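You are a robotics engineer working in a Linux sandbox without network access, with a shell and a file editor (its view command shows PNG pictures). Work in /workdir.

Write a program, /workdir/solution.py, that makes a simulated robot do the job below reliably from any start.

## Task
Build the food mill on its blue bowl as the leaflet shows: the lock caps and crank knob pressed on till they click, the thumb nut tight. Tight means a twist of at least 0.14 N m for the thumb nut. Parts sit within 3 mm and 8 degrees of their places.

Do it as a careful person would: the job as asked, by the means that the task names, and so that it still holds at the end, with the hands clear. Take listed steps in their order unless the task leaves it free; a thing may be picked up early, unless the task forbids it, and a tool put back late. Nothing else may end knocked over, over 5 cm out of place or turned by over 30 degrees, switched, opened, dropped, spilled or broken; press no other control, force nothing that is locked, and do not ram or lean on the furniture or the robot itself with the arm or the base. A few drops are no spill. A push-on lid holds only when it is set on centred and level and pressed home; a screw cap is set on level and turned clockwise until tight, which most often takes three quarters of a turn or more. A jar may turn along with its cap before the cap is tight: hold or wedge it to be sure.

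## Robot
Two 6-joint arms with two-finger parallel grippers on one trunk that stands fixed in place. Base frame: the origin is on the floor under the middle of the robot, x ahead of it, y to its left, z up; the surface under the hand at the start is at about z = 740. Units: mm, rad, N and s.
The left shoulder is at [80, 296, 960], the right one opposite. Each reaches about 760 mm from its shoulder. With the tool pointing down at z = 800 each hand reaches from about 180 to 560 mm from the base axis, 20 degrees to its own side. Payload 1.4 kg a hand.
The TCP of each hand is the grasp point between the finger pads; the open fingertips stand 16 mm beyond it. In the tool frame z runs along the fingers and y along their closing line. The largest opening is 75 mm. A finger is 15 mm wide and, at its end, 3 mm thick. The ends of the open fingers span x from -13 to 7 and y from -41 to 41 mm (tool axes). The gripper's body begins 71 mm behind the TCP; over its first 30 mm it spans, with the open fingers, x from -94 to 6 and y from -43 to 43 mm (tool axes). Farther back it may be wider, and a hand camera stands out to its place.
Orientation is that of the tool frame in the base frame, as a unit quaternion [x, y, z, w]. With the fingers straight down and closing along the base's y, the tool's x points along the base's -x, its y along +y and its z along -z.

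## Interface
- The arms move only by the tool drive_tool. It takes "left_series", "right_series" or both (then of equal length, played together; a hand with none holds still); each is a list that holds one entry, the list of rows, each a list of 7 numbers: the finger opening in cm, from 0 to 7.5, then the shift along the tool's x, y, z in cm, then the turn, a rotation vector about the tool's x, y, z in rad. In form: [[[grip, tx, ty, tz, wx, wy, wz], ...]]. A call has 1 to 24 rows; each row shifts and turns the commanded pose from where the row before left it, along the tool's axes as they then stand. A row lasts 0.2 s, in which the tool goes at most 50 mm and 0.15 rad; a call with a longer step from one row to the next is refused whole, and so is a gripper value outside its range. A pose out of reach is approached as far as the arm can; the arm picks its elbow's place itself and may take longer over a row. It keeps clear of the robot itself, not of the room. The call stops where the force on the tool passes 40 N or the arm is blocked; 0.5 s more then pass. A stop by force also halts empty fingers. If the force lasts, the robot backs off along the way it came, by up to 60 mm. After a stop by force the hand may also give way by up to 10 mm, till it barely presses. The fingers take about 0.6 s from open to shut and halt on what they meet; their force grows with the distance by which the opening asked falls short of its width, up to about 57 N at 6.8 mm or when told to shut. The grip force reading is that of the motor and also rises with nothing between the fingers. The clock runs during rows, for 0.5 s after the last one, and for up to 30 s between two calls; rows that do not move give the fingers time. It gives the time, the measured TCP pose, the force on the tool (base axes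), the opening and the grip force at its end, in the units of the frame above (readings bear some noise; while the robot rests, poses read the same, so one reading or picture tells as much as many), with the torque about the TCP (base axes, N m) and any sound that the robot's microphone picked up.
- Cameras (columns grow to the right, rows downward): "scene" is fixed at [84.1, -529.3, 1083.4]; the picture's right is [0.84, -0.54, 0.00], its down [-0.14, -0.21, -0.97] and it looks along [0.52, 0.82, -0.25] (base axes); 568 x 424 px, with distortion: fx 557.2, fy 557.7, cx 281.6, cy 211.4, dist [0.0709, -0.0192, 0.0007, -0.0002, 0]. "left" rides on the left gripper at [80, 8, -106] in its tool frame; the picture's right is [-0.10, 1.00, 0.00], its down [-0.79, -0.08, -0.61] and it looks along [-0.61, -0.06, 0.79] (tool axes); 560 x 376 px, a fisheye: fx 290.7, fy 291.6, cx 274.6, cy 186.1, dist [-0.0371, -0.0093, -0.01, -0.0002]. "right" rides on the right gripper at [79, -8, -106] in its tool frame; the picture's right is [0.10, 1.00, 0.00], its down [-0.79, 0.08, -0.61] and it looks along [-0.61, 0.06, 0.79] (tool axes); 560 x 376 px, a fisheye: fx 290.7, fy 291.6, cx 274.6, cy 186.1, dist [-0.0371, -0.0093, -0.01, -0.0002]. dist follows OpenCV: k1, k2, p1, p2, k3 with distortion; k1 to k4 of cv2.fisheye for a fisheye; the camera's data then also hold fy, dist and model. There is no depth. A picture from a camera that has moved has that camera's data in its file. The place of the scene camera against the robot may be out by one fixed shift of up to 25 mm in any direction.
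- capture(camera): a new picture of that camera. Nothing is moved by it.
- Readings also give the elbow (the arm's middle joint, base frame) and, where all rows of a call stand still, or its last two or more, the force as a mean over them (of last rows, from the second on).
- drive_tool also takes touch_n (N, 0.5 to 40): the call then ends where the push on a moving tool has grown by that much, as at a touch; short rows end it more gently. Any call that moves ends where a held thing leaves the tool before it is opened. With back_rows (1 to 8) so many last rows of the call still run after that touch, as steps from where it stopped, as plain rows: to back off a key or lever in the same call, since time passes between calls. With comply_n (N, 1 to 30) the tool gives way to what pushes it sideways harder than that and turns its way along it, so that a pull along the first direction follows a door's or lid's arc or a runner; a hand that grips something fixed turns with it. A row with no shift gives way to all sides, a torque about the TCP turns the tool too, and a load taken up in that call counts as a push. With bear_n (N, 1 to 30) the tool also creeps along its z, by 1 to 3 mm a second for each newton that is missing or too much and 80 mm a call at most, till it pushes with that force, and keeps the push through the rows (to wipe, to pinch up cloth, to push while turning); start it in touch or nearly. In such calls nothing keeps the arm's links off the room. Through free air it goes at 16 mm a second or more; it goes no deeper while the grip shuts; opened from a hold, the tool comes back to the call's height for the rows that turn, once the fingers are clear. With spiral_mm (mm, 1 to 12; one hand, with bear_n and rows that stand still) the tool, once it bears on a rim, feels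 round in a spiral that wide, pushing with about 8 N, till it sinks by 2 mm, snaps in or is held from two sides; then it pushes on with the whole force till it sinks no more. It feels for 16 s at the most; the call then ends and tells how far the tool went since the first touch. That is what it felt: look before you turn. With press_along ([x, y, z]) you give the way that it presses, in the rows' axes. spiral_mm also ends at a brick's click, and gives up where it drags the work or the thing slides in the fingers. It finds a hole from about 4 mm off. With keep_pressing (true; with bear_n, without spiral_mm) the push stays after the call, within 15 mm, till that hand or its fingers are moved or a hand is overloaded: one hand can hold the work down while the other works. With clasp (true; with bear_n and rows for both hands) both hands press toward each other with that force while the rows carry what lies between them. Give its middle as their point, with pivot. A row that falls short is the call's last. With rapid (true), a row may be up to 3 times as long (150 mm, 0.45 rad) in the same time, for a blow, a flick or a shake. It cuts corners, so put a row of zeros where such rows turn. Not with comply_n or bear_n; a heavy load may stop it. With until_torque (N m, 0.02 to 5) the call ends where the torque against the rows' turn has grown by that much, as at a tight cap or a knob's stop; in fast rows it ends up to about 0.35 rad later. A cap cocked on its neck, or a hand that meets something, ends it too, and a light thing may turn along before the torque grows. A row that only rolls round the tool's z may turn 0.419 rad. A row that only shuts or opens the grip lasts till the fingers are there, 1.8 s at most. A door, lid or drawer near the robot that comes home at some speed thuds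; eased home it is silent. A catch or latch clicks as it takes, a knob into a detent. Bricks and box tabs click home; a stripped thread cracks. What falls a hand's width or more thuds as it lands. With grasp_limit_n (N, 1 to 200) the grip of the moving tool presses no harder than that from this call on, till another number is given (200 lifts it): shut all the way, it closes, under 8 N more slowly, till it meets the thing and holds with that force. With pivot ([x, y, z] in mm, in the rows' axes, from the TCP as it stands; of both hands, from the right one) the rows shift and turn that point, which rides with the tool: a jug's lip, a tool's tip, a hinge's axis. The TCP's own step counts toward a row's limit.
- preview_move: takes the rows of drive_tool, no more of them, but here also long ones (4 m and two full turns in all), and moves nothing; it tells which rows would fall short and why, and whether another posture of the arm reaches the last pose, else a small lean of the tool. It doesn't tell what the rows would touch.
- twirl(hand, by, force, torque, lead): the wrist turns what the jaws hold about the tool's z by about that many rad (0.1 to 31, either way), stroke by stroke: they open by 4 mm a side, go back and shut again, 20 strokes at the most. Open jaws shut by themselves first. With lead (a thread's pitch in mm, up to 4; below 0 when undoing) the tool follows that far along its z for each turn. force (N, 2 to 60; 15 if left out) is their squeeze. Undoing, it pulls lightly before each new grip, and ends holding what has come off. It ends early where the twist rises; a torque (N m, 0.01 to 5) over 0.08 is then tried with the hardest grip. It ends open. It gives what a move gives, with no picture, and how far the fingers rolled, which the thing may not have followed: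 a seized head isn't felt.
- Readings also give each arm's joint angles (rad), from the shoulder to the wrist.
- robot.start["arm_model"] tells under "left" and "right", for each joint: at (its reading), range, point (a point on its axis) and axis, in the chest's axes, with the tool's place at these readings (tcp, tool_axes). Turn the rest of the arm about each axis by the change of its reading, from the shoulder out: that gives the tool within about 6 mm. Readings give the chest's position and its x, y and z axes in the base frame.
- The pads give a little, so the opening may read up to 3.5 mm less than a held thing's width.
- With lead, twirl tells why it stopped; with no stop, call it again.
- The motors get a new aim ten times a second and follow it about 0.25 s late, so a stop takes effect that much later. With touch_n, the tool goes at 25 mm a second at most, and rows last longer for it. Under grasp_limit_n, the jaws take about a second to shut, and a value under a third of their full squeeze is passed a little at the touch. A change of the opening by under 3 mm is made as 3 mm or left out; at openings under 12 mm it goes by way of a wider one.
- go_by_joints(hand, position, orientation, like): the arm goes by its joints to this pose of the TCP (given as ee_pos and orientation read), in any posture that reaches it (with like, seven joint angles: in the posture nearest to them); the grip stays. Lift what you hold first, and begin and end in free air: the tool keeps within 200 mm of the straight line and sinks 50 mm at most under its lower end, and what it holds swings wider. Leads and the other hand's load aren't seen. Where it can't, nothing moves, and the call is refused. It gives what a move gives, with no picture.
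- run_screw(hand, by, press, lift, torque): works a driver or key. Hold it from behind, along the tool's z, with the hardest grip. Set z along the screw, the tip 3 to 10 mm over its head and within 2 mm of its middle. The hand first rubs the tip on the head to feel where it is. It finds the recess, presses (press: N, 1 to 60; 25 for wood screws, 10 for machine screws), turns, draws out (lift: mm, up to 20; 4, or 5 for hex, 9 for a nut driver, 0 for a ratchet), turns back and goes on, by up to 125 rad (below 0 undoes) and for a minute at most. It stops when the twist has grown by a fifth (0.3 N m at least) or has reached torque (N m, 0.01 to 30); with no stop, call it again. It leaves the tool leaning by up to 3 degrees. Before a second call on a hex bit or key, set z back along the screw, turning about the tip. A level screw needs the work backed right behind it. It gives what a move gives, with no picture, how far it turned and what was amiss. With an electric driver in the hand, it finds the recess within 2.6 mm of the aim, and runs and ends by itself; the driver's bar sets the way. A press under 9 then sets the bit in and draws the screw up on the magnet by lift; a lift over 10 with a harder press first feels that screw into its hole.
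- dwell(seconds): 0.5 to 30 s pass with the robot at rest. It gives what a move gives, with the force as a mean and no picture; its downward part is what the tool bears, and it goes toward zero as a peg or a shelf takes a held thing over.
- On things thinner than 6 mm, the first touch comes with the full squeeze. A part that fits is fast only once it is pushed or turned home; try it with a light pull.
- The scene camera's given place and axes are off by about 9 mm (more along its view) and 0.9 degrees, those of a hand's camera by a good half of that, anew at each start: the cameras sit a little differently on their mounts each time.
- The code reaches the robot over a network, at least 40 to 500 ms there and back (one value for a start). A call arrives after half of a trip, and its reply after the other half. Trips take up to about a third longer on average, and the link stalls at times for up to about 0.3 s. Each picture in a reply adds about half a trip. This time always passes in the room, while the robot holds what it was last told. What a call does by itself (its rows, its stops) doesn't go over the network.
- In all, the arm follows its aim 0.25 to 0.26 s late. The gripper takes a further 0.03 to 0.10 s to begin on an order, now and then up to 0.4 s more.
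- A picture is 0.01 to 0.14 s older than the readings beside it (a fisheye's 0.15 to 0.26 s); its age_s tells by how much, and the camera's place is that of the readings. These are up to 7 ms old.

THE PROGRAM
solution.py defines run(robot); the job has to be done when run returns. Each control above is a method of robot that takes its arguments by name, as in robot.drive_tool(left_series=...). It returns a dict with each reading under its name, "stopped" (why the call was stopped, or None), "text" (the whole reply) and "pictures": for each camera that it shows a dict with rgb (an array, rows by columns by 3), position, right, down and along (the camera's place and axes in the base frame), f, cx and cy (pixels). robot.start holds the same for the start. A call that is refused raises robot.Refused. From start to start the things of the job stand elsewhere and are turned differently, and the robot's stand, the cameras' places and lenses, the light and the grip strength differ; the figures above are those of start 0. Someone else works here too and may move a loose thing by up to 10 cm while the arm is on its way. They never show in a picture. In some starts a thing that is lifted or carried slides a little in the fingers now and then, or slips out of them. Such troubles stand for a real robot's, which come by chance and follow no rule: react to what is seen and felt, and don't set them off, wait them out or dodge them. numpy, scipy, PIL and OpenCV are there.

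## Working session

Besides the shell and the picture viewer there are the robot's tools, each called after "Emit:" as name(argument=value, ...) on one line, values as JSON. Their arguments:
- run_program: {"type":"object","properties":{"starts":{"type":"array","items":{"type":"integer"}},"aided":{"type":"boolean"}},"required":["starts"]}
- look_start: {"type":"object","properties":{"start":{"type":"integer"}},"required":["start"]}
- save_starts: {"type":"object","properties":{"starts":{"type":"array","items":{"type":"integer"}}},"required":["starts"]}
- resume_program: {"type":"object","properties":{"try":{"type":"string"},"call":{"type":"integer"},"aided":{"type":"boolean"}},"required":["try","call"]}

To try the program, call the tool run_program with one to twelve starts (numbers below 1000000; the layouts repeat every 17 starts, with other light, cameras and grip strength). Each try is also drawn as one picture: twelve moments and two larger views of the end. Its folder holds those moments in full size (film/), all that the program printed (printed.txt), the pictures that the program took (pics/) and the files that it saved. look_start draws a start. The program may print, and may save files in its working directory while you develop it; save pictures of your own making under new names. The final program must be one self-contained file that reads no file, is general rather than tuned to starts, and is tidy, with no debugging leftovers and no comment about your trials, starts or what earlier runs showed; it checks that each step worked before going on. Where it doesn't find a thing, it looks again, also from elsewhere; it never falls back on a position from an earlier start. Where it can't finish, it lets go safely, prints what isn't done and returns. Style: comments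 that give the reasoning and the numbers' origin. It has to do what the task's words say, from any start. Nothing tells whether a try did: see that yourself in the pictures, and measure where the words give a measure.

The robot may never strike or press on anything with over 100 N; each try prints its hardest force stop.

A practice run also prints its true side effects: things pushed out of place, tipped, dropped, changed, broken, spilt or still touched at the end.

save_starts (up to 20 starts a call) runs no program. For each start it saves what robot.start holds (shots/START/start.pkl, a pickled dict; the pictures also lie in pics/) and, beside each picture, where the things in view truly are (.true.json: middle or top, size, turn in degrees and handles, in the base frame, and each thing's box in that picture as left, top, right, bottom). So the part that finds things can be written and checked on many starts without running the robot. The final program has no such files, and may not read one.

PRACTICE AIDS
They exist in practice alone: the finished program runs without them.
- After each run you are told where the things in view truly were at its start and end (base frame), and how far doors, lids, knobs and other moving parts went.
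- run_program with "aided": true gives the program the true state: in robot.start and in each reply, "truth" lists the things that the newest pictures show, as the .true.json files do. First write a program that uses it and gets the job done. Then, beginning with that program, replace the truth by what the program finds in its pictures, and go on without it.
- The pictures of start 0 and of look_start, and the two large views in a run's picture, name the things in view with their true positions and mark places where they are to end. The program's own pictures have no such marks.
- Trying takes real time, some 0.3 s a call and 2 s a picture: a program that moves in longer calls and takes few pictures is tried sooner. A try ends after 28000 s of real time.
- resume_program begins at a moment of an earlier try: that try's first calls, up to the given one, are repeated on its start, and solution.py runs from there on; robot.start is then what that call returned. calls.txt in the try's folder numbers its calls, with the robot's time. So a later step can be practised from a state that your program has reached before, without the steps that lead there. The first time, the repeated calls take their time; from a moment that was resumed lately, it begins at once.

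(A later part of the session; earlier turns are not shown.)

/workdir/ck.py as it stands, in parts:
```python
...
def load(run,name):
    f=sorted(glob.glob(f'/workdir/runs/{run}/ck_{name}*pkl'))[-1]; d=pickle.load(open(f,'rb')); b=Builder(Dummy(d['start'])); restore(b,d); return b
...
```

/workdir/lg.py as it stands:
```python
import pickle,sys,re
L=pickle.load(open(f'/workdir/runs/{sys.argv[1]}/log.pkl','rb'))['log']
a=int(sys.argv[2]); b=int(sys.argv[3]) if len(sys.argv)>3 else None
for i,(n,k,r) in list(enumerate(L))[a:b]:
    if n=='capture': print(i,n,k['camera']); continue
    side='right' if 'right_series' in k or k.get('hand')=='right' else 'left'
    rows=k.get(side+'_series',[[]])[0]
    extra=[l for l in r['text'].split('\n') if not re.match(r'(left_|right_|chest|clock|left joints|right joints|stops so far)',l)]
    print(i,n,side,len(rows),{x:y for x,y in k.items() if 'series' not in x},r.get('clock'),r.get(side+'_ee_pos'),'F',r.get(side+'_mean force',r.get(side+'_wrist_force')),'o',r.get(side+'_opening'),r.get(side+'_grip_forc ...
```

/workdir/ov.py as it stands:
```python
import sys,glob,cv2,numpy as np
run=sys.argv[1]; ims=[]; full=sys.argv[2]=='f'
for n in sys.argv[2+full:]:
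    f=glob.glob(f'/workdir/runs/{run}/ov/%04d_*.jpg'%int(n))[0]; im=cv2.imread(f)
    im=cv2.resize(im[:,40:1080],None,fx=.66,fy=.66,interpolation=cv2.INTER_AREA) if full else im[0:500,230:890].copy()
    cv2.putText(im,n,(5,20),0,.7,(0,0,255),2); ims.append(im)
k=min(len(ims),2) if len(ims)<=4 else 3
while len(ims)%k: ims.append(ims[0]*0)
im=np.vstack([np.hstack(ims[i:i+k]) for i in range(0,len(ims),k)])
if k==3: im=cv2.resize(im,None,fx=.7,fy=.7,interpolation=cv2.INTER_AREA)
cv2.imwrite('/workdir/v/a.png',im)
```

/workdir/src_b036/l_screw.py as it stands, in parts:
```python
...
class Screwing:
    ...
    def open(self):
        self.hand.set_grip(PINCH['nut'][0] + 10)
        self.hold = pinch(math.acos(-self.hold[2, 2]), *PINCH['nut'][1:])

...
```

```bash
cd /workdir && awk '/== cap/{n++} n>=2' runs/060_start156/trace.txt | cut -c1-190 | head -90
```

```text
[578] == cap
[578] CHECKPOINT 7_578 call 762 cpu 59 peak 226 MB clock [792.9]
[581]   look l bow:0.79! hop:0.81 bri:0.89 cra:0.00!
[583]   look l bow:0.88 hop:0.86 bri:0.86 cra:0.91
[583]  mill hopper est [526.4 226.5 830.3] y171 t0.1 z784.2 true [528 229 830] y-8 t0 z784
[583] SEARCH cap
[592]  find True cap est [ 435.7 -175.1  748.2] y0 t0.0 z740.0 true [ 440 -171  748] y178 t0 z740
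[594]   look r 
[596]   look r 
[598]   look r cap:0.94
[599]  pick left pitch 34 cap est [ 436.3 -174.   748.2] y0 t0.0 z740.0 true [ 440 -171  748] y178 t0 z740
[601]   look l cap:0.77
[604]   look l cap:0.87
[613]   look l cap:0.68
[613]  picked left open 15.6 slid [ 1.  -2.1  2.9 -0.6 -0.1 -0. ]
[616]   look l bow:0.00! bri:0.81 hop:0.97 cap:0.79
[620]   look r bow:0.00! bri:0.95 cra:0.89 hop:0.90 cap:0.88
[623]   look l bow:0.00! bri:0.82 hop:0.91 cap:0.71
[625]   look r bow:0.00! bri:0.95 cra:0.84 hop:0.85 cap:0.75
[625]   seen at [-72.4  -0.4  98.8] tilt 0.2 play 0.11
[632]   hover miss [ 0.1 -0.2 -0.9] F [-1.74  0.13  0.07]
[634]   look l bow:0.00! bri:0.87 hop:0.95 cap:0.72
[636]   look r bow:0.00! bri:0.94 cra:0.91 hop:0.87 cap:0.86!
[636]   seen at [-72.8   0.   95.7] tilt 3.6 play 0.11
[642]   hover miss [-0.   0.1  0.1] F [ 2.74 -0.27 -0.39]
[643]   look l bow:0.00! bri:0.91 hop:0.94 cap:0.74
[645]   look r bow:0.00! bri:0.95 cra:0.88 hop:0.89 cap:0.71!
[645]   seen at [-71.4   0.1  95. ] tilt 0.3 play -0.00
[652]   hover miss [ 0.5 -0.3  0.8] F [-3.52  0.13 -0.39]
[653]   look l bri:0.83 hop:0.96 cap:0.58
[654]   SURPRISE r cap
[654]   look r bow:0.00! bri:0.95 cra:0.90 hop:0.89 cap:0.87!
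[654]   seen at [-73.    0.2  97.3] tilt 1.0 play 0.14
[661]   hover miss [ 0.4 -0.2  0.7] F [-0.85  0.35  0.24]
[663]  lower cap -> 13.6 at [ 2.5 -0.7 11.9] F [0.19 0.12 5.87]
[664]   !! ['the left tool went since the first touch: [-7.1, -2.1, -11.3]']
[664]  feel cap -> 1.1 at [-3.9 -1.4 -0.4] F [ 0.37 -0.07  5.64]
[671]   hover miss [-3.2 -1.2 -1.7] F [-3.47 -0.11  6.76]
[675]  pressed False [[1.05, -1.44, 15.78], [-0.04, -1.14, 18.49], [2.25, -0.89, 22.42], [-3.38, 0.0, 7.25]]
[679]   look l bow:0.00! bri:0.34! hop:0.43! cap:0.82
[680]   SURPRISE r cap
[680]   look r bow:0.00! bri:0.87 cra:0.86 hop:0.73 cap:0.75
[680]  left cap est [599.5 212.5 873.3] y52 t0.5 z865.1 true [601 217 875] y-128 t0 z866 | hopper est [526.7 220.1 830.3] y174 t0.1 z784.2 true [528 222 830] y-4 t0 z784
[680]  PRESS TOP
[684]   SURPRISE l bridge
[684]   look l bow:0.00! hop:0.86 bri:0.79 cap:0.57
[686]   look l bow:0.00! hop:0.96 bri:0.79 cap:0.71
[693]   !! ['heard: snap']
[694]  pressed True [[0.21, 0.12, 0.93], [-0.09, 0.08, 0.78], [-1.2, -0.12, 10.53], [-5.0, -0.05, 2.5]]
[695] == cap
[695] CHECKPOINT 8_695 call 915 cpu 68 peak 229 MB clock [967.8]
[697]   look l hop:0.87 bri:0.88 cra:0.89 bow:0.68 nut:0.88 cap:0.89
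[697]  pick left pitch 45 cap est [423.3 198.8 748.1] y1 t0.0 z739.9 true [425 200 748] y-131 t0 z740
[699]   look l bow:0.74 hop:0.74 bri:0.00! cra:0.90 cap:0.85
[701]   look l bow:0.84 hop:0.96! bri:0.00! cra:0.82 cap:0.82
[707]   look l bow:0.80 hop:0.74 bri:0.00! cra:0.87 cap:0.82
[707]  picked left open 16.0 slid [-0.9 -0.8 -0.  -1.6  3.  -0.1]
[707]  tight way left 0.47
[710]   look l bow:0.66! bri:0.86 hop:0.92 cap:0.78
[713]   look r bow:0.97! bri:0.92 hop:0.82 cap:0.89
[715]   look l bow:0.88! bri:0.87 hop:0.89 cap:0.85
[717]   look r bow:1.00! bri:0.94 hop:0.82 cap:0.89
[717]   seen at [ 68.3  -1.1 101.5] tilt 0.5 play -0.09
[724]   hover miss [ 0.1  0.5 -0.3] F [-1.54  0.28 -0.65]
[725]   look l bow:0.90 bri:0.84 hop:0.90 cap:0.82
[727]   look r bow:0.97! bri:0.91 hop:0.85 cap:0.88
[727]   seen at [69.6 -0.4 94.9] tilt 0.9 play 0.15
[729]  lower cap -> 12.7 at [ 3.8 -0.8 11.3] F [-1.35  0.25  3.85]
[730]   !! ['the left tool went since the first touch: [4.2, -1.1, -11.8]', 'stopped in row 2 (left hand): it sank and bears again, or is held from two sides; the commanded pose is now the m
[730]  feel cap -> 1.5 at [ 9.3 -1.8 -0. ] F [-0.69  0.43  4.88]
[735]   hover miss [-0.  -0.7  0.7] F [ 3.93 -0.74  0.5 ]
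[743]  pressed False [[-0.87, 0.28, 18.73], [-0.43, -1.13, 19.06], [0.29, -1.15, 20.82], [3.36, -0.66, -1.91]]
[748]   SURPRISE l cap
[748]   look l bow:0.49! bri:0.79 hop:0.91 cap:0.89
[750]   SURPRISE r cap
[750]   look r bow:0.73 bri:0.87 hop:0.82 cap:0.85
[750]  left cap est [466.1 219.5 873.7] y-20 t0.3 z865.5 true [472 224 873] y-153 t0 z865 | hopper est [534.6 211.9 830.3] y174 t0.1 z784.2 true [527 220 830] y-6 t0 z784
[750]  PRESS TOP
[753]   SURPRISE l hopper
[753]   SURPRISE l cap
[753]   look l bow:0.54! hop:0.85 bri:0.88 cra:0.00! cap:0.66
[755]   SURPRISE l bowl
[755]   look l bow:0.65 hop:0.84 bri:0.88 cra:0.74 cap:0.60
[771]  pressed False [[-5.24, 1.31, 25.64], [-7.14, 1.45, 28.57], [-6.3, 1.65, 33.05], [-1.72, 0.31, 0.85]]
[772] SETBACK the cap does not click
[772] WITHDRAW left None False
[776] WITHDRAW right None False
[780] == cap
[780] CHECKPOINT 8_780 call 1025 cpu 75 peak 231 MB clock [1094.5]
[783]   look l bow:0.75! hop:0.83 bri:0.88 cra:0.00!
```

```bash
cd /workdir && awk '/== knob/{n++} n>=1' runs/060_start163/trace.txt | cut -c1-170 | head -60; grep survey runs/060_start163/trace.txt
```

```text
[1051] == knob
[1051] CHECKPOINT 11_1051 call 1315 cpu 82 peak 236 MB clock [1380.7]
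[1053]   look l bow:0.93! hop:0.84 bri:0.67
[1056]   look l bow:0.58! hop:0.79 bri:0.85
[1059]   look l bow:0.71 hop:0.80 bri:0.70
[1059]  crank askew -9.3 (true -10) crank 39/39 rotor 48/-131 sd 0.4 nut-rot -95
[1062]   look l hop:0.85 bri:0.88 bow:0.70! nut:0.84
[1065]   look l bow:0.00! hop:0.85 bri:0.82 nut:0.90
[1068]   look l bow:0.00! hop:0.89 bri:0.88 nut:0.90
[1078]   widest -70
[1078]   widest 70
[1081]   look l bow:0.00! hop:0.81 bri:0.93 nut:0.81
[1081]   nut over rotor 88.9 true z [879.0, 901.0] nut-rot -95 rot -131 crank 39 (-10) bowl -104 hopper est [464.8  71.3 830.2] y-14 t0.2 z784.1 true [464  72 830] y167 t
[1091]   stroke 6 [0.11] F [-3.6, 0.7, 4.7]
[1093]   look l bow:0.00! hop:0.79 bri:0.82 nut:0.86
[1093]   nut over rotor 89.0 true z [879.0, 901.0] nut-rot -95 rot 129 crank -61 (-10) bowl -104 hopper est [464.4  71.1 830.2] y-14 t0.2 z784.1 true [464  72 830] y167 t
[1101]   stroke 6 [0.13] F [-2.3, 1.0, 3.8]
[1103]   look l bow:0.00! hop:0.78 bri:0.85 nut:0.81
[1103]   nut over rotor 89.0 true z [879.0, 901.0] nut-rot -95 rot 28 crank -163 (-11) bowl -104 hopper est [464.8  70.9 830.2] y-14 t0.2 z784.1 true [464  72 830] y167 t
[1107]   look l bow:0.87! hop:0.76 bri:0.71
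[1110]   look l bow:0.65! hop:0.84 bri:0.76
[1112]   look l bow:0.74! hop:0.84 bri:0.77
[1112]  crank askew -11.2 (true -11) crank -163/-163 rotor -151/28 sd 0.4 nut-rot -95
[1114]   look l bow:0.84 hop:0.94 bri:0.00! kno:0.66
[1116]   look l bow:0.79 hop:0.90 bri:0.87 kno:0.66
[1117]  pick left pitch 30 knob est [359.3 225.7 751.2] y-125 t89.9 z751.2 true [358 225 751] y55 t88 z739
[1119]   look l bow:0.86 kno:0.85
[1121]   look l kno:0.85
[1127]   look l bow:0.85 kno:0.78
[1127]  picked left open 21.1 slid [ 0.4  0.2 -0.5  0.6 -2.9  0. ]
[1131]   look l bow:0.64 kno:0.98
[1132]   hover miss [-0.4  0.9 -1.2] F [-0.77  1.79  0.87]
[1135]  lower knob -> 2.4 at [2.1 1.9 0.2] F [-1.96 -0.83  8.08]
[1138]  tight way left 0.66
[1142]   look l hop:0.91 bri:0.00! bow:0.83 kno:0.91
[1145]   look l bow:0.70 hop:0.96 bri:0.94 kno:0.83
[1145]  pick left pitch 30 knob est [321.2  80.5 751. ] y59 t90.0 z751.0 true [321  82 751] y-120 t88 z739
[1145]  tight way left 0.09
[1145] SETBACK no clear way for the left arm
[1145] WITHDRAW left None False
[1149] WITHDRAW right None False
[1153] == knob
[1153] CHECKPOINT 11_1153 call 1466 cpu 105 peak 238 MB clock [1548.8]
[1157]   look l bow:0.85! hop:0.89 bri:0.88
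[1160]   look l bow:0.89 hop:0.89 bri:0.92
[1160]  mill hopper est [464.5  71.2 830.2] y-14 t0.2 z784.1 true [464  72 830] y167 t0 z784
[1163]   look l bow:0.94! hop:0.82 bri:0.83
[1166]   look l bow:0.68! hop:0.86 bri:0.82
[1169]   look l bow:0.57! hop:0.81 bri:0.77
[1169]  crank askew -12.2 (true -11) crank -163/-163 rotor -151/28 sd 0.4 nut-rot -95
[1169] SEARCH knob
[1177]  find True knob est [320.8  79.9 750.9] y68 t90.0 z750.9 true [321  82 751] y-120 t88 z739
[1180]   look l bow:0.82 hop:0.87 bri:0.83!
[1183]   look l bow:0.74 hop:0.91 bri:0.85
[1186]   look l bow:0.67 hop:0.95 bri:0.92 kno:0.91
[1186]  pick left pitch 30 knob est [320.5  80.3 751. ] y56 t89.9 z750.9 true [321  82 751] y-120 t88 z739
[1186]  tight way left 0.12
[1186] SETBACK no clear way for the left arm
[1186] WITHDRAW left None False
[1190] WITHDRAW right None False
[23] survey front 230 wall 420 missing []
```

```bash
cd /workdir && timeout 100 python ov.py 060_start156 717 727 748 750 && timeout 100 python lg.py 060_start156 717 748 | cut -c1-130 | grep -v capture; timeout 100 python lg.py 060_start156 661 678 | cut -c1-130 | grep -v capture
```

```text
717 drive_tool left 4 {} 1008.5 [454.6, 226.1, 897.8] F [-0.19, -0.26, 1.14] o 16.0 51.2 
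718 drive_tool left 3 {} 1009.7 [454.6, 226.1, 897.7] F [-0.51, 0.64, 1.25] o 16.0 51.3 
719 drive_tool left 3 {} 1011.0 [454.8, 225.7, 896.1] F [-1.71, 0.25, 0.35] o 16.0 51.3 
720 drive_tool left 3 {} 1012.2 [456.4, 225.5, 898.1] F [-1.57, 0.44, -0.44] o 16.0 51.6 
721 drive_tool left 3 {} 1013.4 [456.4, 226.4, 897.6] F [-0.76, -0.03, 0.83] o 16.0 50.8 
722 drive_tool left 3 {} 1014.7 [455.3, 226.7, 896.8] F [1.18, -0.65, 0.91] o 16.0 50.7 
723 drive_tool left 3 {} 1015.9 [455.9, 227.3, 897.2] F [-1.54, 0.28, -0.65] o 16.0 51.2 
727 drive_tool left 3 {} 1017.9 [455.9, 227.2, 895.4] F [0.18, -0.32, 1.19] o 16.0 50.8 
728 drive_tool left 3 {} 1019.2 [459.5, 225.1, 894.7] F [-1.35, 0.25, 3.85] o 16.0 50.9 
729 drive_tool left 2 {'bear_n': 5, 'spiral_mm': 6, 'press_along': [0.7293188243634382, 0.005585878923671432, 0.6841511897130511]}
730 drive_tool left 5 {} 1024.3 [461.4, 224.8, 886.3] F [1.74, -0.01, -1.56] o 16.0 51.4 
731 drive_tool left 3 {} 1025.5 [460.5, 223.2, 888.2] F [3.55, -0.54, -1.71] o 16.0 50.8 
732 drive_tool left 3 {} 1026.8 [458.3, 223.0, 888.0] F [3.18, 0.01, -1.89] o 16.0 51.4 
733 drive_tool left 3 {} 1028.0 [456.1, 225.7, 886.2] F [4.49, -0.87, 0.15] o 16.0 51.1 
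734 drive_tool left 3 {} 1029.2 [455.9, 226.3, 885.7] F [3.93, -0.74, 0.5] o 16.0 51.4 
735 drive_tool left 4 {} 1030.7 [453.9, 227.1, 881.3] F [0.73, -0.51, 4.69] o 16.0 51.2 
736 drive_tool left 4 {} 1032.1 [453.8, 227.0, 880.0] F [1.99, -1.18, 8.16] o 16.0 50.8 
737 drive_tool left 4 {} 1033.5 [453.7, 226.3, 879.2] F [1.56, -0.25, 10.58] o 16.0 51.2 
738 drive_tool left 4 {} 1035.0 [453.3, 225.5, 878.3] F [0.95, -0.3, 15.13] o 16.0 51.5 
739 drive_tool left 4 {} 1036.4 [452.2, 226.8, 875.1] F [-0.87, 0.28, 18.73] o 16.0 51.1 
740 drive_tool left 4 {} 1037.9 [450.7, 227.6, 872.0] F [-0.43, -1.13, 19.06] o 16.0 50.7 
741 drive_tool left 4 {} 1039.3 [448.7, 227.8, 870.7] F [0.29, -1.15, 20.82] o 16.0 51.0 
742 drive_tool left 5 {} 1041.0 [457.2, 226.5, 884.1] F [3.36, -0.66, -1.91] o 16.0 51.0 
743 drive_tool left 1 {} 1041.8 [450.5, 228.1, 879.2] F [0.95, 0.1, -1.37] o 25.7 0.1 
744 drive_tool left 1 {} 1042.6 [450.5, 228.1, 879.2] F [0.1, -0.09, -1.29] o 25.7 0.1 
745 drive_tool left 5 {} 1044.3 [451.7, 227.7, 922.4] F [0.39, 0.12, -1.14] o 25.7 0.0 
661 drive_tool left 3 {} 903.8 [597.5, 216.0, 893.3] F [0.41, 0.05, 1.91] o 15.6 51.1 
662 drive_tool left 3 {} 905.0 [600.2, 215.5, 892.0] F [0.19, 0.12, 5.87] o 15.6 50.9 
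663 drive_tool left 2 {'bear_n': 5, 'spiral_mm': 6, 'press_along': [0.6429726116860066, -0.008704262024725134, 0.7658397067561087]
664 drive_tool left 4 {} 924.7 [594.9, 216.3, 879.8] F [-4.12, -0.3, 6.05] o 15.6 51.0 
665 drive_tool left 3 {} 926.0 [595.1, 216.8, 879.7] F [-4.83, -0.39, 6.71] o 15.6 50.6 
666 drive_tool left 3 {} 927.2 [595.1, 217.1, 879.7] F [-4.18, -0.51, 6.72] o 15.6 50.7 
667 drive_tool left 3 {} 928.5 [595.2, 217.1, 879.7] F [-3.99, -0.45, 6.84] o 15.6 51.2 
668 drive_tool left 3 {} 929.7 [595.2, 217.2, 879.7] F [-3.82, -0.25, 6.8] o 15.6 50.8 
669 drive_tool left 3 {} 931.0 [595.3, 217.3, 879.7] F [-3.49, 0.0, 6.69] o 15.6 50.3 
670 drive_tool left 3 {} 932.2 [595.2, 217.3, 879.8] F [-3.47, -0.11, 6.76] o 15.6 50.6 
671 drive_tool left 4 {} 933.6 [595.8, 218.3, 876.1] F [1.05, -1.44, 15.78] o 15.6 51.0 
672 drive_tool left 4 {} 935.1 [594.4, 218.5, 872.9] F [-0.04, -1.14, 18.49] o 15.6 50.5 
673 drive_tool left 4 {} 936.5 [592.5, 217.5, 870.9] F [2.25, -0.89, 22.42] o 15.6 51.0 
674 drive_tool left 4 {} 938.0 [596.6, 216.6, 879.7] F [-3.38, 0.0, 7.25] o 15.6 50.6 
675 drive_tool left 1 {} 938.8 [588.2, 219.3, 871.8] F [-1.29, -0.09, 2.17] o 25.7 0.2 
676 drive_tool left 1 {} 939.6 [588.1, 219.3, 871.6] F [0.37, -0.24, 1.03] o 25.7 0.1 
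677 drive_tool left 5 {} 941.4 [588.3, 219.4, 910.5] F [-0.2, -0.34, -1.15] o 25.7 0.0 
```

View /workdir/v/a.png

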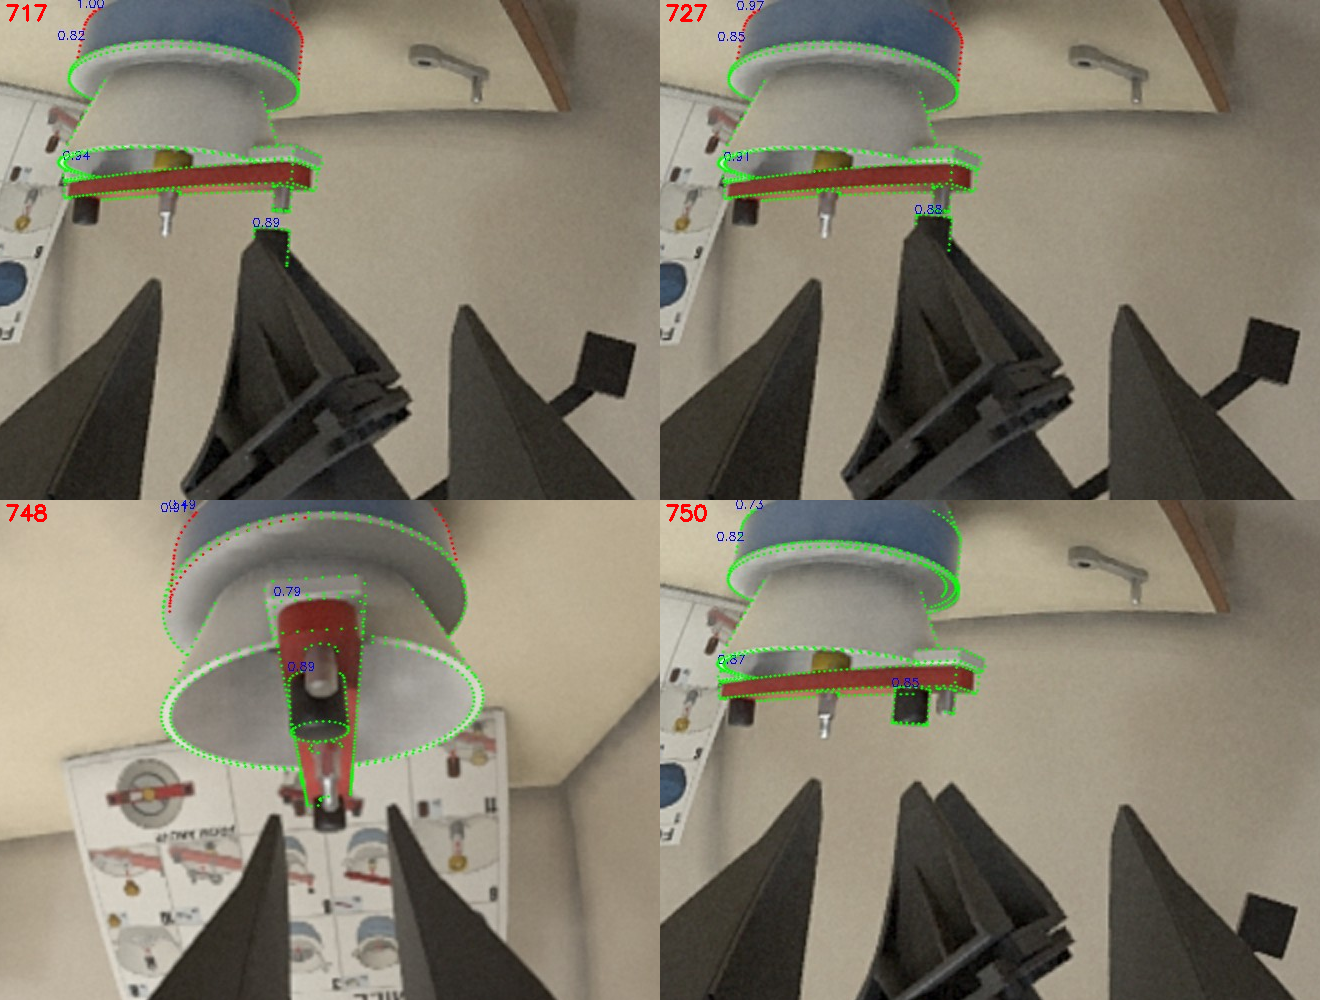

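```bash
cd /workdir && cat > t108.py <<'E'
import pickle,glob,sys,numpy as np
for d in sorted(sum([glob.glob('runs/%s_*'%a) for a in sys.argv[1:]],[])):
    N=pickle.load(open(d+'/ck_end.pkl','rb'))['nodes']; out=[]
    for n in N:
        s=n.get('seat')
        if s is None: continue
        want={'cap':73,'knob':48}.get(n['name'],0); x,y=s[:2,3]
        out.append('%s %.1f'%(n['name'][:3],np.hypot(abs(x)-want if want else x,y)))
    print(d[5:],' '.join(out))
E
python t108.py 059 060
```

```text
059_start142 hop 0.2 dis 1.2 rot 0.2 spr 0.2 col 0.2 bri 0.5 cap 0.1 cap 0.1 cra 0.1 nut 0.0 kno 0.4
059_start143 hop 0.3 dis 0.6 rot 0.1 spr 0.1 col 0.2 bri 0.0 cap 0.1 cap 0.0 cra 0.1 nut 0.1 kno 0.3
059_start144 hop 0.2 dis 1.0 rot 0.1 spr 0.0 col 0.0 bri 0.2 cap 0.5 cap 0.7 cra 0.4 nut 0.0 kno 0.2
059_start145 hop 0.4 dis 0.3 rot 0.1 spr 0.1 col 0.2 bri 0.4 cap 0.1 cap 0.3 cra 0.3
059_start146 hop 0.7 dis 0.2 rot 0.2 spr 0.1 col 0.1 bri 0.0 cap 0.2 cap 0.3 cra 0.4 nut 0.1 kno 0.2
059_start147 hop 0.4 dis 0.8 rot 0.1 spr 0.2 col 0.0 bri 0.1 cap 0.1 cap 0.2 cra 0.1 nut 0.5 kno 0.3
059_start148 hop 0.4 dis 1.2 rot 0.1 spr 2.1 col 0.3 bri 0.5 cap 0.8 cap 0.4 cra 0.0 nut 0.3 kno 0.0
059_start149 hop 0.7 dis 1.1 rot 0.1 spr 0.0 col 0.0 bri 0.0 cap 0.6 cap 0.7 cra 0.0 nut 1.6 kno 0.0
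059_start150 hop 0.3 dis 0.3 rot 0.5 spr 0.5 col 0.2 bri 0.0 cap 0.4 cap 0.2 cra 0.1 nut 0.2 kno 0.2
059_start151 hop 0.0 dis 0.6 rot 0.2 spr 0.2 col 0.1 bri 0.1 cap 0.1 cap 0.3 cra 0.1 nut 0.0 kno 0.4
059_start152 hop 0.1 dis 0.8 rot 0.3 spr 0.4 col 1.3 bri 0.1 cap 0.0 cap 0.7 cra 0.0 nut 0.2 kno 0.3
059_start153 hop 0.2 dis 0.6 rot 0.1 spr 0.5 col 0.4 bri 0.0 cap 0.5 cap 1.6 cra 0.6 nut 0.2 kno 0.0
060_start154 hop 0.1 dis 0.1 rot 0.4 spr 0.4 col 0.1 bri 0.5 cap 0.2 cap 0.9 cra 0.5 nut 0.0 kno 0.0
060_start155 hop 0.1 dis 2.9 rot 0.2 spr 1.0 col 0.2 bri 0.2 cap 0.1 cap 0.1 cra 0.2 nut 0.1 kno 0.4
060_start156 hop 1.6 dis 0.6 rot 0.8 spr 0.2 col 0.3 bri 0.2 cap 0.4 cap 3.5
060_start157 hop 0.5 dis 2.8 rot 0.2 spr 0.4 col 0.4 bri 0.1 cap 0.2 cap 0.1 cra 0.2 nut 0.4 kno 0.3
060_start158 hop 0.3 dis 1.1 rot 0.1 spr 0.5 col 0.1 bri 0.0 cap 0.0 cap 0.0 cra 0.1 nut 0.0 kno 0.1
060_start159 hop 0.1 dis 1.3 rot 0.3 spr 0.3 col 0.2 bri 0.7 cap 0.1 cap 0.1 cra 0.1 nut 0.0 kno 0.5
060_start160 hop 0.2 dis 2.1 rot 0.1 spr 0.3 col 0.3 bri 0.0 cap 0.3 cap 0.1 cra 0.2 nut 0.2 kno 0.1
060_start161 hop 0.2 dis 3.7 rot 0.0 spr 0.1 col 0.0 bri 0.1 cap 0.3 cap 0.3 cra 0.0 nut 0.1 kno 0.1
060_start162 hop 0.2 dis 0.7 rot 0.7 spr 0.3 col 0.2 bri 0.3 cap 0.0 cap 0.3 cra 0.0 nut 0.1 kno 0.3
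060_start163 hop 0.5 dis 0.4 rot 0.1 spr 0.2 col 0.3 bri 0.0 cap 0.2 cap 0.4 cra 0.2 nut 0.1 kno 0.1
060_start164 hop 0.1 dis 1.0 rot 0.1 spr 0.4 col 0.3 bri 1.8 cap 0.5 cap 0.2 cra 0.4 nut 0.1 kno 0.7
060_start165 hop 0.4 dis 1.5 rot 0.2 spr 0.1 col 0.2 bri 0.5 cap 0.3 cap 0.7 cra 0.0 nut 0.2 kno 0.1
```

```bash
cd /workdir && cp -r src src_pre061 && wc -l src/*.py && cat src/k_build.py
```

```text
   132 src/a_math.py
   172 src/b_solids.py
   151 src/c_parts.py
   188 src/d_sight.py
   101 src/e_kin.py
   209 src/f_belief.py
   211 src/g_hand.py
   282 src/h_cell.py
   412 src/i_find.py
   388 src/j_carry.py
   381 src/k_build.py
   152 src/l_screw.py
  2779 total
# ----------------------------------------------------------------------------------------------
# Building the mill, in the leaflet's order.
# ----------------------------------------------------------------------------------------------

# For each part: what carries it, the height of its foot over that one's, how far above that
# seat it first meets the mill, and how high over the seat it is brought in.
SEATS = {'hopper': ('bowl', 44, 10, 45), 'disc': ('hopper', 3, 10, 90), 'rotor': ('disc', 3, 26, 85),
         'spring': ('rotor', 34, 65, 85), 'collar': ('rotor', 54, 45, 65), 'bridge': ('hopper', 71, 34, 55),
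         'cap': ('hopper', 81, 11, 35), 'crank': ('rotor', 77.5, 21, 45), 'nut': ('rotor', 95.5, 4, 35),
         'knob': ('crank', 6, 19.5, 40)}
CLICKING = ('cap', 'knob')          # they stand 2 mm proud until they click, at 8 to 19 N
HEX = 60 * DEG                      # the crank sits on a hexagon of the shaft
ATTEMPTS = 6                        # for each part


class Builder:
    def __init__(self, robot):
        self.cell = Cell(robot)
        self.finder = Finder(self.cell)
        self.porter = Porter(self.cell, self.finder)
        self.belief, self.hand = self.cell.belief, self.cell.left
        self.done = [self.cell.part('bowl')]
        self.shaken = False         # whether a setback may have moved the mill

    def carrier(self, part):
        return self.cell.part(SEATS[part.name][0])

    def goal(self, part):
        return self.carrier(part).pose @ part.seat

    def seats(self, part):
        """The poses that the part may take, in the frame of what carries it."""
        carrier, height = self.carrier(part).pose, SEATS[part.name][1]
        ahead = self.hand.heading_to(carrier[:3, 3]) - yaw_of(carrier)
        if part.name == 'hopper':
            # With the ears toward the left arm, the fingers later close across the bridge.
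            return [frame(rot_z(ahead + a * DEG), height * UP) for a in (0, 15, -15)]
        if part.name == 'cap':
            # The far post first: the camera hangs low over the near one meanwhile.
            first = [p.seat[0, 3] for p in self.done if p.name == 'cap']
            return [shift(-first[0] if first else math.copysign(POST_X, math.cos(ahead)), 0, height)]
        if part.name == 'crank':
            return [frame(rot_z(k * HEX), height * UP) for k in range(6)]
        return [shift(PIN_X * (part.name == 'knob'), 0, height)]

    # ---- keeping track of the mill

    def disturb(self, mm):
        """Admits that a touch may have shifted the mill, and moved what is loose in it."""
        steady = self.cell.part('bridge') in self.done
        play = {'bowl': ((1, 1, 0), 0), 'hopper': ((0.1, 0.1, 0), (0, 0, 1)), 'disc': ((0.4, 0.4, 0), 0),
                'rotor': (0, (0, 0, 3)) if steady else ((0.5, 0.5, 0), (0.4, 0.4, 3)), 'crank': (0, (0, 0, 3))}
        for part in self.done:
            if part.name in play:
                self.belief.loosen(part, mm * spreads(*play[part.name]))

    def expect_mill(self, *views):
        if not any(fit.good for view in views for part, fit in view.fits.items() if part in self.done):
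            raise Setback('the mill is not where it was seen')

    def views_of_mill(self, height, distance):
        """Pictures of the mill from above, from one side after the other."""
        self.cell.park(self.cell.right)
        for pitch, aside in ((5, 0), (25, 25), (20, -25), (20, 50), (20, -50)):
            self.cell.go_see(self.hand, apply(self.cell.part('bowl').pose, height * UP), distance, pitch * DEG, aside * DEG)
            yield self.cell.look(self.hand)

    def find_mill(self):
        """Makes sure where the mill stands and which way its ears point: a knock changes both."""
        cell = self.cell
        bowl, hopper, bridge = map(cell.part, ('bowl', 'hopper', 'bridge'))
        if hopper not in self.done:
            return self.porter.locate(bowl)
        views = []
        for view in self.views_of_mill(100, 300):
            views.append(view)
            before = self.belief.snapshot()
            for mm in (2, 8, 25):
                self.belief.loosen(bowl, spreads((mm, mm, 0), 0))
                if cell.measure(view, [hopper], 0.5)[hopper].good:
                    break
                self.belief.restore(before)
            if len(views) > 1 and self.finder.find_turn(bridge if bridge in self.done else hopper, views, hopper, math.pi):
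                return
        raise Setback('the mill can\'t be made out')

    def find_crank(self):
        """Looks from above how the crank and the rotor stand; gives the angle between their hexagons."""
        rotor, crank = self.cell.part('rotor'), self.cell.part('crank')
        self.disturb(0.7)
        seat = frame(rot_z(round(yaw_of(crank.local) / HEX) * HEX), SEATS['crank'][1] * UP)
        self.belief.put(crank, rotor, rotor.pose @ seat, spreads(0.5, (1, 1.5, 4)))
        # Once the knob is on, it hides much of the crank, and is itself the plainer mark;
        # the crank's own edges then make the turn exact.
        mark = next((part for part in self.cell.parts if part.parent is crank), crank)
        views = []
        for view in self.views_of_mill(110, 220):
            views.append(view)
            if len(views) > 2 and self.finder.find_turn(mark, views, rotor):
                break
        else:
            raise Setback('the crank is not seen on the mill')
        if mark is not crank:
            for view in views:
                self.cell.measure(view, [crank])
        # The rotor's blades lie deep in the hopper and show faintly, so their fit is begun
        # from several turns within the hexagon's play.
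        before, tries = self.belief.snapshot(), []
        for turn in np.arange(-12, 13, 6) * DEG:
            self.belief.spin(rotor, turn)
            self.belief.spin(crank, -turn)
            tries.append((sum(self.cell.measure(view, [rotor])[rotor].match for view in views), self.belief.snapshot()))
            self.belief.restore(before)
        self.belief.restore(max(tries, key=lambda each: each[0])[1])
        return wrap(yaw_of(crank.local), HEX)

    # ---- putting a part on

    def bring(self, part):
        """Brings the part over its seat, with the other camera watching."""
        cell, porter, hand, carrier = self.cell, self.porter, self.hand, self.carrier(part)
        meets, rise = SEATS[part.name][2:]
        hold, goal = porter.approach(part, [carrier.pose @ seat for seat in self.seats(part)], rise)
        part.seat = inv(carrier.pose) @ goal
        porter.pick(hand, part, hold, 35 if part.parent is None else rise)
        cell.travel(hand, porter.tool_for(hand, raised(self.goal(part), rise)))
        self.disturb(0.5)
        self.expect_mill(porter.check_load(hand, [carrier]))
        hand.bound_for = [porter.tool_for(hand, raised(self.goal(part), z)) for z in (0, rise / 2)]
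        cell.go_see(cell.right, apply(self.goal(part), max(meets, rise - 30) * UP), 270 if part.name == 'hopper' else 230, 62 * DEG)
        hand.bound_for = []
        cell.look(cell.right, [carrier, part])

    def look_twice(self, part):
        """Each camera is unsure along its own line of sight; the two cross at about 60 degrees."""
        carrier, bridge = self.carrier(part), self.cell.part('bridge')
        view = self.porter.check_load(self.hand, [carrier])
        # A touch on a post turns the hopper, which only the bridge seen from above shows.
        if part.name == 'cap' and bridge in view.fits and not view.fits[bridge].good:
            self.finder.find_turn(bridge, [view], carrier, math.pi)
        self.expect_mill(view, self.cell.look(self.cell.right, [carrier, part]))

    def insert(self, part):
        """Lowers the part until it rests on its seat. The bores have about 0.5 mm of play; where
        one catches, the hand feels for it, and failing that lifts the part and measures again."""
        porter, hand = self.porter, self.hand
        level = SEATS[part.name][2] + 3
        # The soft arm tells a height to about 2 mm.
        seated = 6.5 if part.name in CLICKING else 2.5 if part.name == 'nut' else 4.5
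        for tries in range(6):
            # Far out, the arm overshoots such a move by up to 11 mm.
            hand.line(porter.tool_for(hand, raised(self.goal(part), level + 7)), 6)
            for looks in range(4):
                self.look_twice(part)
                goal = self.goal(part)
                if looks and norm((part.pose - goal)[:2, 3]) < 0.45:
                    break
                porter.hover(hand, raised(goal, level), 0.4)
            height = porter.lower(hand, goal)
            if height > seated and (tries or part.name not in ('hopper', 'disc', 'bridge')):
                height = porter.feel(hand, goal)
                self.disturb(1.0)
                if height < seated:
                    porter.hover(hand, raised(goal, max(height, 1.0)), 1.0)
            if height < -5 and not self.cell.clicked:
                raise Setback(f'the {part.name} has passed beside its seat')
            if height < seated or self.cell.clicked:
                return
            level, hand.aim = height + 3, hand.state.q
            self.disturb(0.5)
        raise Setback(f'the {part.name} catches {height:.0f} mm over its seat')

    def press(self, part, T, point, most):
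        """From the tool's pose T, pushes harder and harder with a point of the tool, until the part
        clicks or bears 'most'. The push leans toward the bowl's foot, so that it can't tip the mill."""
        hand = self.hand
        inward = (self.cell.part('bowl').pose - self.goal(part))[:3, 3] * (1, 1, 0)
        direction = unit(unit(inward) * (norm(inward) - 42) / 125 - UP)
        q = hand.straight(T)[-1]
        for asked in range(12, 61, 6):      # about 0.6 of it arrives
            if self.cell.clicked or hand.force[2] > most:
                break
            hand.drive([hand.pushing(q, asked * direction, point)], 3)
            if hand.halted:
                return
        # T may lie a little high, and going back there would pull a clicked part off again.
        hand.drive([hand.state.q if self.cell.clicked else q], 2)

    def press_top(self, part):
        """Presses with the shut fingertips. Unlike a held part, a free one can't jam askew."""
        cell, hand = self.cell, self.hand
        cell.park(cell.right)
        hold = self.porter.plan(hand, part, [part.pose], 45)[1]
        if hold is None:
            raise Setback(f'there is no way to reach the {part.name}')
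        R, corner = hold.at(part.pose)[:3, :3], np.array([FINGER_FRONT - 1.5, 0, 16])

        def touching(height):
            return frame(R, apply(part.pose, (part.shape.height + height) * UP) - R @ corner)

        cell.travel(hand, touching(30), 60)
        for height in (17, 13):
            if not cell.look(hand, [part]).fits[part].good:
                raise Setback(f'the {part.name} is not seen on the mill')
            hand.line(touching(height), 6)
        # The fingers shut well above the part: if they slip over its edge, that sounds like its click.
        hand.set_grip(0, grasp_limit_n=15)
        hand.line(touching(6), 3)
        hand.settle(touching(4), corner, 1.0)
        self.press(part, touching(0), corner, 29)
        hand.line(raised(hand.pose, 40))
        if not cell.clicked:
            raise Setback(f'the {part.name} does not click')

    def check_seat(self, part):
        """Looks whether the part sits. Sideways its bore holds it; its height and lean may be amiss."""
        cell, carrier = self.cell, self.carrier(part)
        if cell.dropped:
            raise Setback(f'the {part.name} was heard to fall')
        # A free crank droops by about 8 degrees until the nut is on.
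        droop = 5 if part.name == 'crank' else 0
        # The spring's outline also fits one coil, or 7 mm, higher or lower.
        highest = 8 if part.name == 'spring' else 4.5 if part.name in ('crank', *CLICKING) else 2.5
        self.disturb(0.7)
        self.belief.loosen(part, spreads(1.5, (1.5, 1.5 + droop, 1.5)))
        self.belief.assume(carrier, part, part.seat, spreads((0.6, 0.6, FREE), FREE))
        seen, height, lean = False, FREE, FREE
        for hand, pitch in ((cell.left, None), (cell.right, None), (cell.left, 5), (cell.left, 30)):
            if pitch is not None:
                if seen and abs(height) < highest and lean < 5 + 2 * droop:
                    break
                self.belief.loosen(part, spreads((0, 0, 2), (2, 2, 0)))
                cell.go_see(hand, part.middle, 200, pitch * DEG)
            seen |= cell.look(hand, [carrier, part]).fits[part].good
            off = inv(part.seat) @ part.local
            height, lean = off[2, 3], tilt_of(off) / DEG
        if not seen:
            raise Setback(f'the {part.name} is not seen on the mill')
        if abs(height) > highest or lean > 5 + 2 * droop:
            # Nothing can sit too low: then it is the bare seat that has passed for the part.
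            part.astray = height < -highest
            raise Setback(f'the {part.name} sits {height:.1f} mm high and leans by {lean:.0f} degrees')
        self.belief.assume(carrier, part, part.seat, spreads((0.5, 0.5, 0.3), (0.3, FREE if droop else 0.3, FREE)))

    def present_crank(self):
        """The knob comes with the hand nearly level, whose camera would meet the mill if the
        crank's pin stood on the far side. So the shaft is turned on by its nut."""
        crank = self.cell.part('crank')
        for _ in range(3):
            off = wrap(yaw_of(crank.pose) - self.hand.heading_to(crank.pose[:3, 3]) - math.pi)
            if abs(off) < 85 * DEG:
                return
            Screwing(self, self.cell.part('nut')).turn_on((off - 45 * DEG) % (2 * math.pi))
            self.find_crank()

    def centre_crank(self, knob):
        """The hexagon has 12 degrees of play to either side, and the nut drags the crank to the
        end of it. So the crank is pushed back to the middle by its knob. The fingers stay loose:
        a load along the knob would cock the crank, and the shaft would turn along."""
        porter, hand, rotor = self.porter, self.hand, self.cell.part('rotor')
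        for _ in range(4):
            askew = self.find_crank()
            if abs(askew) < 3.5 * DEG:
                return
            way, obstacles = unit(cross(UP, knob.middle - rotor.middle)), self.cell.obstacles(knob)
            holds = [hold.turned(turn) for hold in holds_for('knob', knob.pose) for turn in ROUND]
            squares = [abs(hold.at(knob.pose)[:3, 1] @ way) for hold in holds]
            costs = [hold.cost + 4 / square + porter.strain(hand, hold, knob.pose, obstacles, 20, 45) if square > 0.5 else FREE
                     for hold, square in zip(holds, squares)]
            if min(costs) == FREE:
                raise Setback('there is no way to hold the knob')
            best = np.argmin(costs)
            porter.close_on(hand, knob, holds[best], 15)
            hand.set_grip(hand.state.opening + 4)
            # The finger first crosses a gap of about 2 mm.
            hand.line(turning(rotor.middle, -askew - math.copysign(2 / PIN_X / squares[best], askew)) @ hand.pose, 1)
            hand.set_grip(hand.state.opening + 10)
            hand.line(raised(hand.pose, 45))
        raise Setback(f'the crank stays {askew / DEG:.0f} degrees askew on the shaft')

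    def stays(self, part):
        """Whether an earlier attempt has left the part on so far that pulling it off might lift the mill."""
        if part.parent is not self.carrier(part) or part.name not in ('nut', *CLICKING):
            return False
        if part.astray or not self.cell.clicked:
            self.belief.loosen(part, spreads((0.5, 0.5, 2), 0))
            self.porter.locate(part)
        if part.parent is None:
            self.cell.clicked = False
            return False
        return self.cell.clicked or part.name == 'nut' or part.local[2, 3] < part.seat[2, 3] + 4.5

    def mount(self, part):
        """Puts the part on, going on from wherever an earlier attempt has left it."""
        if self.shaken or part.name in ('hopper', 'bridge'):
            self.find_mill()
        if part.name == 'knob' or part.name == 'nut' and self.shaken:
            self.find_crank()
        part.astray |= self.shaken and (part.parent is None or self.cell.dropped)
        self.shaken = self.cell.dropped = False
        if not self.stays(part):
            if part.name == 'knob':
                self.present_crank()
            self.bring(part)
            self.insert(part)
            if part.name in CLICKING:
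                self.press(part, self.porter.tool_for(self.hand, self.goal(part)), PADS[:3, 3], 20)
            if part.name != 'nut':
                self.porter.let_go(self.hand, self.carrier(part), 16 if part.name == 'hopper' else 10,
                                   (70 if part.name == 'disc' else 45) * UP)
        if part.name == 'nut':
            return Screwing(self, part).run()
        self.check_seat(part)
        if part.name in CLICKING and not self.cell.clicked:
            self.press_top(part)
        if part.name == 'knob':
            self.centre_crank(part)

    # ---- setbacks

    def withdraw(self, hand, blind):
        """Takes off any push, lifts the hand clear, and puts back on the table what it holds."""
        hand.bound_for = []
        hand.drive([hand.state.q], 1)
        part = hand.load
        if part is not None and (hand.emptied() or self.cell.clicked):
            hand.load = None
            if part.seat is not None and norm((part.pose - self.goal(part))[:2, 3]) < 6:
                self.belief.put(part, self.carrier(part), self.goal(part), spreads(2, 3))
            else:
                self.finder.lay(part, landed(part.name, part.pose), 20, 20)
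        if hand.load is None:
            hand.set_grip(min(hand.state.opening + 12, 75))
        # What is held may still be on the shaft, 65 mm down it at most.
        for rise in (90, 70, 45, 20):
            if hand.pose[2, 3] + rise < 1020 and hand.reach(raised(hand.pose, rise), hand.state.q, 0.2) is not None:
                hand.line(raised(hand.pose, rise), 12)
                break
        if hand.load is not None:
            self.porter.put_back(hand, blind)

    def recover(self):
        """Frees both hands; gives whether they are empty."""
        self.shaken = True
        for hand in self.cell.hands:
            for tries in range(4):
                try:
                    self.withdraw(hand, blind=tries > 0)
                    break
                except Setback as setback:
                    print(f'While clearing the {hand.side} hand: {setback}.')
        return all(hand.load is None for hand in self.cell.hands)

    def persist(self, step, *arguments):
        """Tries a step until it works; gives whether it did."""
        for _ in range(ATTEMPTS):
            try:
                step(*arguments)
                return True
            except Setback as setback:
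                print(f'Setback: {setback}.')
                if not self.recover():
                    break
        return False

    def clear_hands(self):
        for hand in self.cell.hands:
            self.cell.park(hand)

    def build(self):
        if self.persist(self.finder.survey):
            for part in self.cell.parts[1:]:
                self.cell.clicked = False
                if not self.persist(self.mount, part):
                    break
                self.done.append(part)
        self.persist(self.clear_hands)
        missing = [part.name for part in self.cell.parts if part not in self.done]
        print('Not put on: ' + ', '.join(missing) + '.' if missing else 'The food mill is built.')
```

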